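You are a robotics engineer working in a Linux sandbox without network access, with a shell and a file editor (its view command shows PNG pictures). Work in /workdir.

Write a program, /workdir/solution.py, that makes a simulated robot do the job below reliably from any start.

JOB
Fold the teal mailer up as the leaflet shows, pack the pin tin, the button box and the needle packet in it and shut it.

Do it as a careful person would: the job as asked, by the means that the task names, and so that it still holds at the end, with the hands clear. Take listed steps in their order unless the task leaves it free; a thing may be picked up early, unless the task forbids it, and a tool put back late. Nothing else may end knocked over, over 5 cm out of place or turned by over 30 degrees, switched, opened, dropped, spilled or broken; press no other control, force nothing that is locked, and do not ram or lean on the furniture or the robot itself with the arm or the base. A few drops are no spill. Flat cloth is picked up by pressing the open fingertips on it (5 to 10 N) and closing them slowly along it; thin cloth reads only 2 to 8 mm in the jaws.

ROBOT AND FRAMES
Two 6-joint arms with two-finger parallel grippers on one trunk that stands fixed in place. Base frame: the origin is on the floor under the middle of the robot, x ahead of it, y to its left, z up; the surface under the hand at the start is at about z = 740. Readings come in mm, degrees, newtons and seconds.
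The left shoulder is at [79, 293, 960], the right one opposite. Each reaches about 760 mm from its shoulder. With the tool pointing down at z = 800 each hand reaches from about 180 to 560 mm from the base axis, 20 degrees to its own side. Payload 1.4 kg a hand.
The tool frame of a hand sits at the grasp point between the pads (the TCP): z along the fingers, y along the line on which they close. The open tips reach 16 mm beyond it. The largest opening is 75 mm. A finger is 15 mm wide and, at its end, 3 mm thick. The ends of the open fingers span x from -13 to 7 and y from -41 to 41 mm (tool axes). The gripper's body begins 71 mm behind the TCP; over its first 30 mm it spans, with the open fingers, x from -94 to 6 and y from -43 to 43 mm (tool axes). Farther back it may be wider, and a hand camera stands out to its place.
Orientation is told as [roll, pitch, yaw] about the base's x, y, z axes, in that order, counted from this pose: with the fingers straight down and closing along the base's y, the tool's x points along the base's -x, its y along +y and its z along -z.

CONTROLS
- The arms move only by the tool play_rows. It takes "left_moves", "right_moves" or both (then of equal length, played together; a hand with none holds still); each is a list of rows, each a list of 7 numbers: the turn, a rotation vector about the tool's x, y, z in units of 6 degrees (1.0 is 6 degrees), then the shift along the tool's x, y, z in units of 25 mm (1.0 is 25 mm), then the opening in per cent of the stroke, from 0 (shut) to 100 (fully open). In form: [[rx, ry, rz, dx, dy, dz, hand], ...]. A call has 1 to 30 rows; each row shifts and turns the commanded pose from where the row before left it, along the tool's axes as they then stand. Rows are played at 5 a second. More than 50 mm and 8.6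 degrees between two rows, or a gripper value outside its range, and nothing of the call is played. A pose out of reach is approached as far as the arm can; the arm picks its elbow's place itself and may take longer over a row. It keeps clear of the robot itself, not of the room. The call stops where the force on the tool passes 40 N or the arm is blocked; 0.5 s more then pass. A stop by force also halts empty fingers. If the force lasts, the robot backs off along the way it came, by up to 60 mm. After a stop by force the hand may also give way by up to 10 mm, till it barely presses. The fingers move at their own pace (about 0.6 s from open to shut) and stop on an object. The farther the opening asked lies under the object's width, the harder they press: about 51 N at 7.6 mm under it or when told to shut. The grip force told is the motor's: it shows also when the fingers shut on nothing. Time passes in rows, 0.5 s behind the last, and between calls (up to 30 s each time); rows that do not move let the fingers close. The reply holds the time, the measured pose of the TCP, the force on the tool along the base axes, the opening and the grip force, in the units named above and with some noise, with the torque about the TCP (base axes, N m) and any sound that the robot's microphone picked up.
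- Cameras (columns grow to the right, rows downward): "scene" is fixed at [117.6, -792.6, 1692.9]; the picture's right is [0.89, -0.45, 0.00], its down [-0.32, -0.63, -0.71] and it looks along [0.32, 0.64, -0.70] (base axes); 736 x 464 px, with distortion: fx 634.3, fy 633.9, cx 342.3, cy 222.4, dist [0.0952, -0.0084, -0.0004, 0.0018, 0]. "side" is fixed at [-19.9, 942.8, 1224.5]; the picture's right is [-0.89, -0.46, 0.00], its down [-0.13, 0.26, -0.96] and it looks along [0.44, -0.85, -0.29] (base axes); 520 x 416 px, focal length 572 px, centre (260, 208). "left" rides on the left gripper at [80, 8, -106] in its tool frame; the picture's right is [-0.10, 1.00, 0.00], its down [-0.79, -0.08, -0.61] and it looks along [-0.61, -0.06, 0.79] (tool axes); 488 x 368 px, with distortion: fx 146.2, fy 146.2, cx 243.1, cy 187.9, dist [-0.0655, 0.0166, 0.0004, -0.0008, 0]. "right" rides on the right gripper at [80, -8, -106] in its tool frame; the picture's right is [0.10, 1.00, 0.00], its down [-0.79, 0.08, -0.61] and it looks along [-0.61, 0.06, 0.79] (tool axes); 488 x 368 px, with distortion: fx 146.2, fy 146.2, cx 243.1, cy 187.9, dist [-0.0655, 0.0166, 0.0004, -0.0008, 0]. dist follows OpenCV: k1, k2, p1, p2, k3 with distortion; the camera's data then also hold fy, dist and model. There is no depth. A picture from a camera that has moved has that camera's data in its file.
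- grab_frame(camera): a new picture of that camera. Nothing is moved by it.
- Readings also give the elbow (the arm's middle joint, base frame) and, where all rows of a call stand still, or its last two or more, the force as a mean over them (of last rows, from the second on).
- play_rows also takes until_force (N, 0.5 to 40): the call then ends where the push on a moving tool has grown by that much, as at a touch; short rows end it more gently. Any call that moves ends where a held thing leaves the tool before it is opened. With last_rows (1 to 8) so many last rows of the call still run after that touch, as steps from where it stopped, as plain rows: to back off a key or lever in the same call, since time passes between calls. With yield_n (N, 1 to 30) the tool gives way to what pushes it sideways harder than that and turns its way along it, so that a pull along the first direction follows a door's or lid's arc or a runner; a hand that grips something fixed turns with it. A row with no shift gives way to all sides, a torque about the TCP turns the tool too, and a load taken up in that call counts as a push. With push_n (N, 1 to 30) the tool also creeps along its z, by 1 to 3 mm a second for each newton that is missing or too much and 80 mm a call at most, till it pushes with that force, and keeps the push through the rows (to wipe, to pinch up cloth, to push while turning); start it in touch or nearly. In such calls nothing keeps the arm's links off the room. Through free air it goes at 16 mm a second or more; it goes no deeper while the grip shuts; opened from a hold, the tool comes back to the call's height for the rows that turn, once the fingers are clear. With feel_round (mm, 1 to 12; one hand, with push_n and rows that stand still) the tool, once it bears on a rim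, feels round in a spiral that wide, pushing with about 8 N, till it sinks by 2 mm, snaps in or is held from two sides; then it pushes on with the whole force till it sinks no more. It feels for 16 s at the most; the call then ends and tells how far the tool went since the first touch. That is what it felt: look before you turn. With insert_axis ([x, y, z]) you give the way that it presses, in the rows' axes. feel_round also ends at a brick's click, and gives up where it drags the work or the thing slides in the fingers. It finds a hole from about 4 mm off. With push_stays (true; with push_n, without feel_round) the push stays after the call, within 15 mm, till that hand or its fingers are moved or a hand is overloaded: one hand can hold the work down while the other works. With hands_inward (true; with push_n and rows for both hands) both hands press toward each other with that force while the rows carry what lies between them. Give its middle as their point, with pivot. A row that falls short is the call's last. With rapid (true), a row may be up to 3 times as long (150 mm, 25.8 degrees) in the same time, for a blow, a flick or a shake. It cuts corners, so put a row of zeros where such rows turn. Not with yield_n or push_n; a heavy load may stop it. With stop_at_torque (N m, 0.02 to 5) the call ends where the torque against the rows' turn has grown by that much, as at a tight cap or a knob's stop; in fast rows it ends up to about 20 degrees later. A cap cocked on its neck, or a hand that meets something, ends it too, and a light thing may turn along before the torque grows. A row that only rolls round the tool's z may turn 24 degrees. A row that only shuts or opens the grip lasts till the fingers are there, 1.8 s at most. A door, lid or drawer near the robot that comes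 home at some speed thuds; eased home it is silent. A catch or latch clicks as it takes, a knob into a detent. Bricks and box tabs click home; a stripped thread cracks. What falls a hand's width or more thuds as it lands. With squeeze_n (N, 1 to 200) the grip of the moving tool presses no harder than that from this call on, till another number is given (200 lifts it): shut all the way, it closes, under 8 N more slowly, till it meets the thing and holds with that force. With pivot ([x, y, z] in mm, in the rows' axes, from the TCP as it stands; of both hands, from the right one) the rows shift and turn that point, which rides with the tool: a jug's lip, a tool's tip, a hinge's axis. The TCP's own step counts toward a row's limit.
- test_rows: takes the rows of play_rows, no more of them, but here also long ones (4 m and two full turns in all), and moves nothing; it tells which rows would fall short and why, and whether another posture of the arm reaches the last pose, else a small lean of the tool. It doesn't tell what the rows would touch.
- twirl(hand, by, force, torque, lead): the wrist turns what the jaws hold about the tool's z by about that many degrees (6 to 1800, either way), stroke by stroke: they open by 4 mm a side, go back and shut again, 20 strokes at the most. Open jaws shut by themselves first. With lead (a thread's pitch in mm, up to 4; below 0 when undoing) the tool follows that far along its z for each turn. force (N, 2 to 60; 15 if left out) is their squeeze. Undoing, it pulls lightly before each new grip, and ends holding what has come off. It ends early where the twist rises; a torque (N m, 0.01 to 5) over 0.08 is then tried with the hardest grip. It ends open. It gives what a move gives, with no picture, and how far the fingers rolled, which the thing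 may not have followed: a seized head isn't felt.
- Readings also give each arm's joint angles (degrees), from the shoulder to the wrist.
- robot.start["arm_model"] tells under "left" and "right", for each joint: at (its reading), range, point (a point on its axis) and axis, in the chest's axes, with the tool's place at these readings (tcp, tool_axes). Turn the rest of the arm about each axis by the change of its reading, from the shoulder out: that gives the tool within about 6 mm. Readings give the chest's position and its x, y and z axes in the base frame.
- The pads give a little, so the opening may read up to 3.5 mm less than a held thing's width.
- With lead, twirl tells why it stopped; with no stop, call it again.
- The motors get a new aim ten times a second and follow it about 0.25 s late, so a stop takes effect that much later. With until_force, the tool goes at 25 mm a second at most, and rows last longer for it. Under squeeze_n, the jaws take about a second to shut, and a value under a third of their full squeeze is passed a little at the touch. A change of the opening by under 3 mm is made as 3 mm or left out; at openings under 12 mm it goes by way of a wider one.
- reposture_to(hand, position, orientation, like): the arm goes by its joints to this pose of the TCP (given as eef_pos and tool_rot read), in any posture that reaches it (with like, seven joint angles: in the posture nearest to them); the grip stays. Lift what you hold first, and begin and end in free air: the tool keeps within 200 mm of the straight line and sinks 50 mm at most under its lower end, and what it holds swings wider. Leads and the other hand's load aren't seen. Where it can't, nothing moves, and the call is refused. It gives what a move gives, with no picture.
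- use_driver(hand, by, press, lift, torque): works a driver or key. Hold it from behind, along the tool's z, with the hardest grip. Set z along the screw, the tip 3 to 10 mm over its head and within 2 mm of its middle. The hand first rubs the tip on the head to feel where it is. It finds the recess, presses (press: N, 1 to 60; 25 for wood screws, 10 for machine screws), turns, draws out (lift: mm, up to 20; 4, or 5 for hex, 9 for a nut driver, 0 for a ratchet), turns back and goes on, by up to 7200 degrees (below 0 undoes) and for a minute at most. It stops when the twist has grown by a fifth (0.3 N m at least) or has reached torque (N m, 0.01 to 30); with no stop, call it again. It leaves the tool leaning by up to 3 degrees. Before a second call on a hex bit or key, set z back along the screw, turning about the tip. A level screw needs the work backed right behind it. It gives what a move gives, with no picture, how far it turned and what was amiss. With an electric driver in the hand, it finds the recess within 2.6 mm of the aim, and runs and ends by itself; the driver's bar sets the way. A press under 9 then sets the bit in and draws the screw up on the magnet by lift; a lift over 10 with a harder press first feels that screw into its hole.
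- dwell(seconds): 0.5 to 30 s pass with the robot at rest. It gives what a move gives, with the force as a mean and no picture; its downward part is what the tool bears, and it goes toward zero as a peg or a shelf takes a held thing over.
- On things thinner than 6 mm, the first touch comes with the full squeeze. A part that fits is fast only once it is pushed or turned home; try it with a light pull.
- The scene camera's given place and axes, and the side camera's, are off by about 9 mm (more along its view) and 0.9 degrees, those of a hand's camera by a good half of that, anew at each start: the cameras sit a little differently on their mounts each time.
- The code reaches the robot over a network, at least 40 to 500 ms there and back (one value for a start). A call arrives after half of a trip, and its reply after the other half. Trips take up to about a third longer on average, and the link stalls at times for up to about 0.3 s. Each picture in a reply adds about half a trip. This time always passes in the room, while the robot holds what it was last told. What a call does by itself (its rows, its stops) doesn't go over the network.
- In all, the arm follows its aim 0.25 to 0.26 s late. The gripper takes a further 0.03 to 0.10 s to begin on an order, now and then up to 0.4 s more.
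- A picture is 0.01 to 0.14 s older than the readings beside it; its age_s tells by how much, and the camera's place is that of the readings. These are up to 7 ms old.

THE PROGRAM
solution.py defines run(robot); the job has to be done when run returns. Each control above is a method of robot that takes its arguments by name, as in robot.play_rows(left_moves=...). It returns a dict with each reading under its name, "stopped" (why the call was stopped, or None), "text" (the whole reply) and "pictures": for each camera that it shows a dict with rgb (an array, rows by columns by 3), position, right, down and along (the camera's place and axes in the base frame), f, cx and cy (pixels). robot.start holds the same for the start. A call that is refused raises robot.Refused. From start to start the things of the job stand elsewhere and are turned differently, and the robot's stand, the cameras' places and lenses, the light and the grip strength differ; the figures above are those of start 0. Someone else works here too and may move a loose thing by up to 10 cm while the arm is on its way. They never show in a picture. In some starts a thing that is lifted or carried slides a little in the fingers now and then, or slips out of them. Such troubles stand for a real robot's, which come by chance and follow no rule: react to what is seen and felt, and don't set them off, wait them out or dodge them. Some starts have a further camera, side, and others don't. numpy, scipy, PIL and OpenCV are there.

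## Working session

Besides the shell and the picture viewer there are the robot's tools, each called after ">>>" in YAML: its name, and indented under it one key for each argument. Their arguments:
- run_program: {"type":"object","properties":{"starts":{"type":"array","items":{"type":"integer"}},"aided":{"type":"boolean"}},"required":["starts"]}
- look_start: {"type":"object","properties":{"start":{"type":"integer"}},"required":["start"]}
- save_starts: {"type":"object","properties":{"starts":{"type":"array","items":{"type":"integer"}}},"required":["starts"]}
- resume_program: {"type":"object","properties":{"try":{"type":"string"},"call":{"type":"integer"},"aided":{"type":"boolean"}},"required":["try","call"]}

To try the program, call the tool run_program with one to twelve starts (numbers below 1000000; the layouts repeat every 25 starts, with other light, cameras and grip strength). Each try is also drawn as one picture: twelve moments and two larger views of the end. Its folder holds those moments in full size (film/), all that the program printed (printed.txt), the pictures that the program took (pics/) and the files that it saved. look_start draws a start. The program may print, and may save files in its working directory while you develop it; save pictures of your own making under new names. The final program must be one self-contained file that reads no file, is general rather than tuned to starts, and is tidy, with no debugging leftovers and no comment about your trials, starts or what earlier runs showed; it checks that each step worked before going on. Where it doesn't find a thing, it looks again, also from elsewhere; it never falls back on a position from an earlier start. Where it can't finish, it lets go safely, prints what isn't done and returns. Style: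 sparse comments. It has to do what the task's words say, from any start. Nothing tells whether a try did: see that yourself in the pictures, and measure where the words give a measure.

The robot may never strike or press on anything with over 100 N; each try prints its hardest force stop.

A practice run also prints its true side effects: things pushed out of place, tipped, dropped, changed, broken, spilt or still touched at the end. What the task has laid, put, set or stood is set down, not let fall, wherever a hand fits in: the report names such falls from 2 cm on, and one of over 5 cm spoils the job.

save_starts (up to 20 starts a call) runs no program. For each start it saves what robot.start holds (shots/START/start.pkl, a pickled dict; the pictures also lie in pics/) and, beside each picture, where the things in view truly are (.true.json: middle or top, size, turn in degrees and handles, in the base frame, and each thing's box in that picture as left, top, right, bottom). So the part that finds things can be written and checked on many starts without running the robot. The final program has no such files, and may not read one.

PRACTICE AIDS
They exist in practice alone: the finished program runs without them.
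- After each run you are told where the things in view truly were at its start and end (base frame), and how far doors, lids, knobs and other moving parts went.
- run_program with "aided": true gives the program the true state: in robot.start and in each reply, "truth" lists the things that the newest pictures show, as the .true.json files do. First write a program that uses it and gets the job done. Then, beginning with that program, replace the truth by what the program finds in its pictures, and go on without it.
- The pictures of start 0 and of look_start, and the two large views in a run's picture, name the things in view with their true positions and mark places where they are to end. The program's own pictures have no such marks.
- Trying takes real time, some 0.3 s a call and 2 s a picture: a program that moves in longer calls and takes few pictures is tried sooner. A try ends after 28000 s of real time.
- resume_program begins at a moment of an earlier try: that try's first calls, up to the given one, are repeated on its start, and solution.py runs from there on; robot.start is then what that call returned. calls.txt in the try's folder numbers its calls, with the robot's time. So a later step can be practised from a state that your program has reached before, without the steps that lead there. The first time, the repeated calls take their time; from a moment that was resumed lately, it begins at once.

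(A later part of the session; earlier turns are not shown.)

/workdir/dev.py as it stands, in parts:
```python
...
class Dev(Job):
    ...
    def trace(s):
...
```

View /workdir/tmp/a.png

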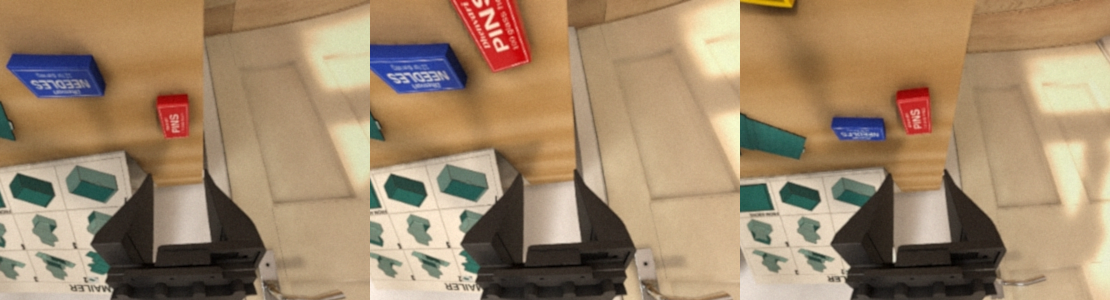

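```bash
cd /workdir && for d in runs/07[589]_start* runs/081_start1{09,14,21}; do echo $(basename $d) $(grep -oE "^\[[0-9]+\].* F[0-9]+" $d/log.txt | sed 's/.*F//' | tail -n +2 | tr '\n' ' '); done; echo; python3 - <<'EOF'
for r in ('080_start109','080_start121'):
    L=[l.split() for l in open(f'/workdir/runs/{r}/calls.txt')]; t=[float(l[1]) for l in L]
    a,b=(95,150) if '109' in r else (325,420)
    print(r,' '.join(f"{l[0]}:{l[3][0]}{float(l[1])-p:.1f}" for l,p in list(zip(L,[0]+t))[a:b]))
EOF
grep -E "^\[(5|6|12|13)\]" runs/081_start109/log.txt runs/081_start121/log.txt
```

```text
075_start40 3 0 6 0 18 20 28 11 11 12 11 17 21 2 5 5 7 13 14 11
075_start41 5 5 5 5 20 21 27 14 12 9 9 19 20 3 3 4 3 11 11 13
075_start42 4 5 7 4 18 22 28 14 11 11 12 20 21 3 3 9 4 14 13 11
075_start43 5 0 2 6 19 20 28 13 13 10 10 22 20 2 5 4 4 12 13 12
078_start25 4 0 4 3 30 22 28 11 10 13 11 20 19 3 4 3 4 14 12 12
078_start44 4 3 6 5 19 23 27 12 11 11 11 20 17 2 3 2 4 12 13 12
078_start45 4 0 3 2 19 23 28 14 12 12 10 21 18 2 5
078_start47 3 0 5 0 15 22 30 14 13 8 11 21 19 2 3 5 10 14 18 15
078_start48 5 5 9 2 16 22 26 12 12 12 11 18 19 2 3 5 3 12 13 13
078_start49 4 3 6 5 20 21 30 13 11 10 11
078_start60 3 3 4 6 18 23 26 15 13 12 11 20 21 2 8 5 3 14 14 12
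078_start61 5 4 4 3 16 23 29 17 11 13 11 19 18 4 3 4 3 12 12 12
079_start45 4 4 7 4 19 22 28 12 11 12 13 22 20 9 6 3 4 14 16 13
079_start49 4 3 2 6 16 24 28 16 10 11 13 20 19 2 3 3 5 13 12 13
079_start52 4 4 5 4 17 21 28 11 10 13 11 21 16 2 4 3 4 15 15 13
079_start54 4 4 6 0 20 23 30 15 11 12 14 22 22 3 6 3 4 12 10 12
079_start56 3 2 9 5 17 21 29 13 10 11 12 21 17 4 5 9 4 11 14 13
079_start57 4 4 5 6 19 19 28 10 10 14 12 21 18 3 4 4 4 11 13 13
079_start62 4 2 4 3 19 22 30 13 12 13 11 19 21 2 3 3 3 17 14 14
079_start63 5 3 4 3 18 21 28 15 11 12 11 21 22 2 3 4 3 12 14 12
081_start109 5 10 5 3 15 21 28 13 12 12 9 19 18 2 5 3 3 13 12 15
081_start114 4 6 3 6 19 23 27 15 13 12 12 21 23 3 5 3 4 13 13 13
081_start121 3 7 6 4 29 22 29 14 12 14 13 20 21 2 5 4 4 14 11 12

080_start109 96:p2.0 97:p1.5 98:p1.8 99:p2.6 100:g0.0 101:p6.5 102:p3.5 103:g0.0 104:p3.4 105:p1.5 106:p1.4 107:p1.8 108:p3.6 109:g0.0 110:p3.9 111:p1.4 112:p1.6 113:p2.3 114:p4.2 115:p1.6 116:p1.4 117:p3.0 118:p1.4 119:p1.5 120:p2.6 121:p5.6 122:g0.1 123:p3.8 124:p1.6 125:p1.3 126:p1.8 127:p4.1 128:g0.0 129:p2.6 130:p6.7 131:p2.7 132:p1.8 133:p1.6 134:p1.7 135:p1.8 136:p1.4 137:p1.7 138:p2.0 139:p2.0 140:p1.5 141:p1.0 142:p0.8 143:d8.5 144:p3.2 145:p1.8 146:p2.2 147:p5.1 148:g0.0 149:p5.3 150:p1.8
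080_start121 326:p1.1 327:p1.2 328:p2.6 329:p1.8 330:p1.9 331:p1.6 332:p2.2 333:p3.6 334:p8.2 335:p3.6 336:g0.1 337:p4.0 338:p2.5 339:p1.5 340:p2.0 341:p3.4 342:p2.8 343:p1.8 344:p3.7 345:g0.0 346:p3.0 347:p2.2 348:p2.5 349:p1.3 350:p1.7 351:p2.6 352:p1.4 353:p1.6 354:p1.8 355:p4.3 356:p4.9 357:g0.1 358:p2.2 359:p2.4 360:p1.6 361:p2.1 362:p5.0 363:g0.1 364:p3.0 365:p2.3 366:p2.5 367:p1.3 368:p1.7 369:p2.6 370:p1.4 371:p1.6 372:p1.8 373:p4.0 374:p4.2 375:g0.1 376:p2.4 377:p2.4 378:p1.6 379:p2.0 380:p4.5 381:g0.1 382:p2.6 383:p2.2 384:p2.6 385:p1.2 386:p1.8 387:p4.0 388:p3.6 389:p1.4 390:p2.0 391:p2.2 392:p0.8 393:p2.4 394:p1.4 395:p2.2 396:p2.4 397:p1.4 398:p1.6 399:p3.5 400:g0.1 401:p5.5 402:p1.2 403:p2.4 404:p1.6 405:p1.1 406:p1.2 407:p2.3 408:p1.6 409:p2.5 410:p1.6 411:p2.1 412:p4.2 413:p3.8 414:p4.5 415:g0.1 416:p3.1 417:g0.1 418:p2.0 419:p1.4 420:p1.8
runs/081_start109/log.txt:[5] fold the back wall t=226 call=100 F15
runs/081_start109/log.txt:[6] fold the front wall t=350 call=145 F21
runs/081_start109/log.txt:[12] roll and lock the right side wall t=731 call=296 F19
runs/081_start109/log.txt:[13] place the mailer for packing t=829 call=339 F18
runs/081_start121/log.txt:[5] fold the back wall t=311 call=132 F29
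runs/081_start121/log.txt:[6] fold the front wall t=410 call=169 F22
runs/081_start121/log.txt:[12] roll and lock the right side wall t=840 call=336 F20
runs/081_start121/log.txt:[13] place the mailer for packing t=941 call=379 F21
```

```bash
cd /workdir && python3 - <<'EOF'
for r,a,b in (('081_start121',336,362),('081_start109',100,125)):
    L=[l.split() for l in open(f'/workdir/runs/{r}/calls.txt')]; t=[float(l[1]) for l in L]
    D={l[0]:f"{l[3][0]}{float(l[1])-p:.1f}" for l,p in zip(L,[0]+t)}
    tr={l.split()[0]:l.strip() for l in open(f'/workdir/runs/{r}/trace.txt')}
    for k in range(a+1,b): print(D[str(k)],tr.get(str(k),k) if str(k) not in tr else tr[str(k)][:150])
EOF
ls runs/080_start121/pics | grep png | tr '\n' ' ' | cut -c600-; ls runs/080_start109/pics | grep png | tr '\n' ' ' | cut -c250-560; sed -n '/^\[11\]/,/^\[13\]/p' runs/081_start121/log.txt
```

```text
p1.9 337 let_go:1348 r -17,-49,35 d4,-1,-0 F0,-2,-1 w2.7 box6,-2,1,1
p2.0 338 let_go:1349 r -18,-50,34 d3,-1,-1 F0,0,-0 w29.6
p2.2 339 let_go:1350 l 71,12,84 d-1,0,2 F-1,-0,0 w0.0 r -92,-53,113 d-1,-4,-2 F0,-0,-0 w29.6
p3.6 340 travel:821 r -236,64,162 d-0,-1,-2 F-0,-1,-0 w29.6
p8.5 341 travel:821 l 33,14,144 d56,7,-65 F-3,-2,1 w0.0 r -236,66,165 d-1,1,2 F0,-1,1 w29.6
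p3.6 342 travel:821 l -23,8,208 d-0,1,-0 F-0,-0,-0 w0.0
g0.1 343
p4.0 344 travel:821 l 26,-50,126 d-0,-3,1 F-0,0,1 w30.0 r -240,69,165 d-1,1,2 F-0,-0,-1 w29.6
p2.4 345 take_wall:1332 l 26,-45,33 d0,1,-2 F-0,-1,1 w30.0
p1.6 346 grip_card:1314 l 26,-49,34 d0,-2,-1 F1,2,2 w2.7 box0,-2,1,1
p2.1 347 bear_down:1343 l 29,-48,30 d-14,-11,15 F1,1,9 w2.7 front=89
p2.8 348 carry:1357 l 24,-51,38 d-2,-4,3 F-1,-1,-1 w2.7 box-2,-5,1,1
p2.9 349 carry:1358 l 115,-50,36 d-0,-5,1 F-0,-2,-1 w2.7 box86,-4,2,0
p2.0 350 bear_down:1343 l 29,-47,29 d-11,-9,11 F2,1,10 w2.7 r -327,76,166 d-1,1,2 F0,0,0 w29.6 box2,-0,0,1
p3.5 351 travel:821 r -83,47,187 d0,-0,-1 F0,-2,1 w29.6
g0.1 352
p3.2 353 travel:821 l 26,-46,30 d-11,-9,11 F1,-0,10 w2.7 r -214,-14,65 d-3,1,0 F1,2,1 w0.0
p2.2 354 roll_side:1656 l 30,-50,43 d0,-4,1 F-0,-0,-1 w2.7 r -211,-15,64 d0,-0,-0 F0,1,1 w0.0 box-1,-3,1,6
p2.7 355 roll_side:1657 r -175,-16,5 d2,-1,0 F-1,-2,-1 w0.0
p1.4 356 roll_side:1658 l 25,-47,36 d-1,-1,1 F2,2,1 w2.7 r -175,-11,19 d-3,-1,-0 F-1,-2,-2 w0.0 owal-=12 wtop-=6 iwal-=6 box-1,-2,0,0
p1.8 357 bear_down:1343 l 28,-45,30 d-13,-9,12 F1,-2,11 w2.7 box1,-1,0,0
p4.1 358 roll_side:1662 r -74,18,63 d-2,-0,-2 F-2,2,-1 w50.4 owal-=90 wtop-=20 iwal-=12
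p3.6 359 roll_side:1668 r -65,19,22 d-0,1,-4 F0,2,3 w27.7 wtop-=99 iwal-=51
p1.4 360 pinch_side:1694 r -68,18,12 d7,0,-2 F3,0,3 w27.7 iwal-=59
p1.9 361 pinch_side:1696 l 26,-46,32 d-14,-9,14 F-0,-0,1 w2.7 r -72,17,16 d3,-1,-4 F-1,-0,-1 w14.8 g3 fear-=89 wtop-=74 iwal-=99 box0,-1,0,2
p8.8 101 travel:821 l 132,-222,164 d-1,-0,-0 F2,0,0 w0.0 r 13,368,163 d-2,1,-1 F2,-1,-1 w0.0
p3.7 102 travel:821 l 9,33,133 d2,0,1 F2,-1,-1 w0.0 r 14,366,162 d-1,0,-2 F-2,1,0 w0.0
g0.1 103
p1.9 104 travel:821 l -3,-26,73 d-3,-1,1 F0,1,1 w0.0 r 12,364,162 d-1,0,-2 F-1,1,0 w0.0
p1.7 105 pin_floor:1299 l 0,-25,6 d0,0,-4 F-3,1,-2 w0.0
p1.4 106 press_floor:1304 l -1,-23,2 d-1,2,4 F3,-2,6 w0.0
p1.8 107 press_floor:1306 l -0,-25,-1 d-1,16,20 F-2,-3,20 w0.0
p5.6 108 travel:821 r 49,117,82 d3,-0,-4 F2,0,1 w0.0
g0.1 109
p5.9 110 travel:821 l -3,-25,-1 d-1,16,20 F-1,-3,19 w0.0 r -7,251,51 d0,1,0 F-1,-1,0 w0.0
p1.4 111 fold_back_wall:1541 r -6,249,7 d1,-1,-2 F0,1,0 w0.0
p1.6 112 fold_back_wall:1542 r -6,251,-4 d1,1,-1 F2,0,7 w0.0
p2.4 113 fold_back_wall:1544 r -5,238,-0 d2,5,-0 F-1,1,-2 w0.0
p4.2 114 fold_back_wall:1545 r -9,141,151 d-2,-1,0 F-2,-1,-1 w0.0
p3.3 115 fold_back_wall:1546 r -6,272,75 d1,-1,-1 F2,-1,-0 w0.0
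p4.4 116 travel:821 r -45,165,128 d1,-2,-1 F-2,1,-0 w0.0
g0.1 117
p5.7 118 travel:821 l -1,-25,-1 d-1,17,20 F-1,-3,19 w0.0 r -8,249,52 d-2,-1,1 F-2,0,0 w0.0
p1.4 119 fold_back_wall:1541 r -7,251,10 d-0,1,0 F1,-1,1 w0.0
p1.6 120 fold_back_wall:1542 r -7,248,-3 d0,-1,-0 F0,-0,2 w0.0
p2.4 121 fold_back_wall:1544 r -7,238,-0 d0,7,0 F0,2,-2 w0.0
p4.1 122 fold_back_wall:1545 r -9,143,147 d-2,1,-2 F-0,2,-2 w0.0 back=34 lid=30 tuck=6
p3.4 123 fold_back_wall:1546 r -6,273,73 d1,1,-3 F2,-1,1 w0.0 back=8 tuck=1
p7.3 124 travel:821 r -36,62,170 d-2,-1,2 F-2,-1,0 w0.0
.png 385_left.png 395_right.png 407_left.png 414_right.png 426_left.png 433_right.png 452_right.png 468_left.png 470_left.png 476_left.png 483_left.png 485_left.png 487_left.png 493_left.png 499_left.png 501_left.png 503_left.png 510_left.png 516_left.png 518_left.png 527_right.png 539_right.png 549_right.png 559_left.png 570_left.png 576_left.png 589_left.png 607_left.png 
ft.png 060_left.png 074_left.png 088_left.png 107_right.png 126_right.png 129_left.png 136_right.png 152_left.png 158_right.png 181_left.png 197_left.png 218_left.png 228_right.png 241_right.png 253_right.png 259_right.png 269_left.png 281_left.png 288_left.png 300_left.png 306_left.png 319_left.png 340_left.p
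[11] roll and lock the left side wall t=735 call=290 F13
  carry r 396,-132,91
  look l #37 397,-134,92 err -1.0,0.2,-0.2 mv 2
  look l #38 395,-134,91 err -2.0,-2.2,-0.4 mv 2 back 83/86
  left 317
  left 322
    324 heard: click
  look l #39 394,-134,90 err -2.4,-3.0,-0.7 mv 1 owal+ 90 wtop+ 87/83 iwal+ 92/97
[12] roll and lock the right side wall t=840 call=336 F20
  look l #40 392,-130,91 err -3.9,-1.5,0.3 mv 5 lid -40/-38
  carry l 390,-41,93
  look r #41 390,-37,93 err 0.1,1.7,-0.3 mv 4
  left 361
    367 heard: click
  look r #42 391,-38,93 err 0.9,0.2,0.0 mv 1 owal- 87/90 wtop- 92/82 iwal- 92/97
[13] place the mailer for packing t=941 call=379 F21
```

```bash
cd /workdir && ls && wc -l src/*
```

```text
__pycache__
build.sh
dev.py
dr
dry.py
dryrun.py
ed.py
exp.py
fake.py
geo.py
good_075.py
good_080.py
kin.py
lg
log.txt
main.py
off.py
pics
probe.py
remeasure.py
runs
see.py
shots
sol
solution.py
src
start0
steps.py
steps2.py
tab.py
tmp
tools.py
trace.txt
trc
vis.py
  112 src/a_geometry.py
  150 src/b_arm.py
  157 src/c_shapes.py
  279 src/d_vision.py
  190 src/e_rig.py
  163 src/f_poses.py
  343 src/g_bench.py
  554 src/h_job.py
 1948 total
```

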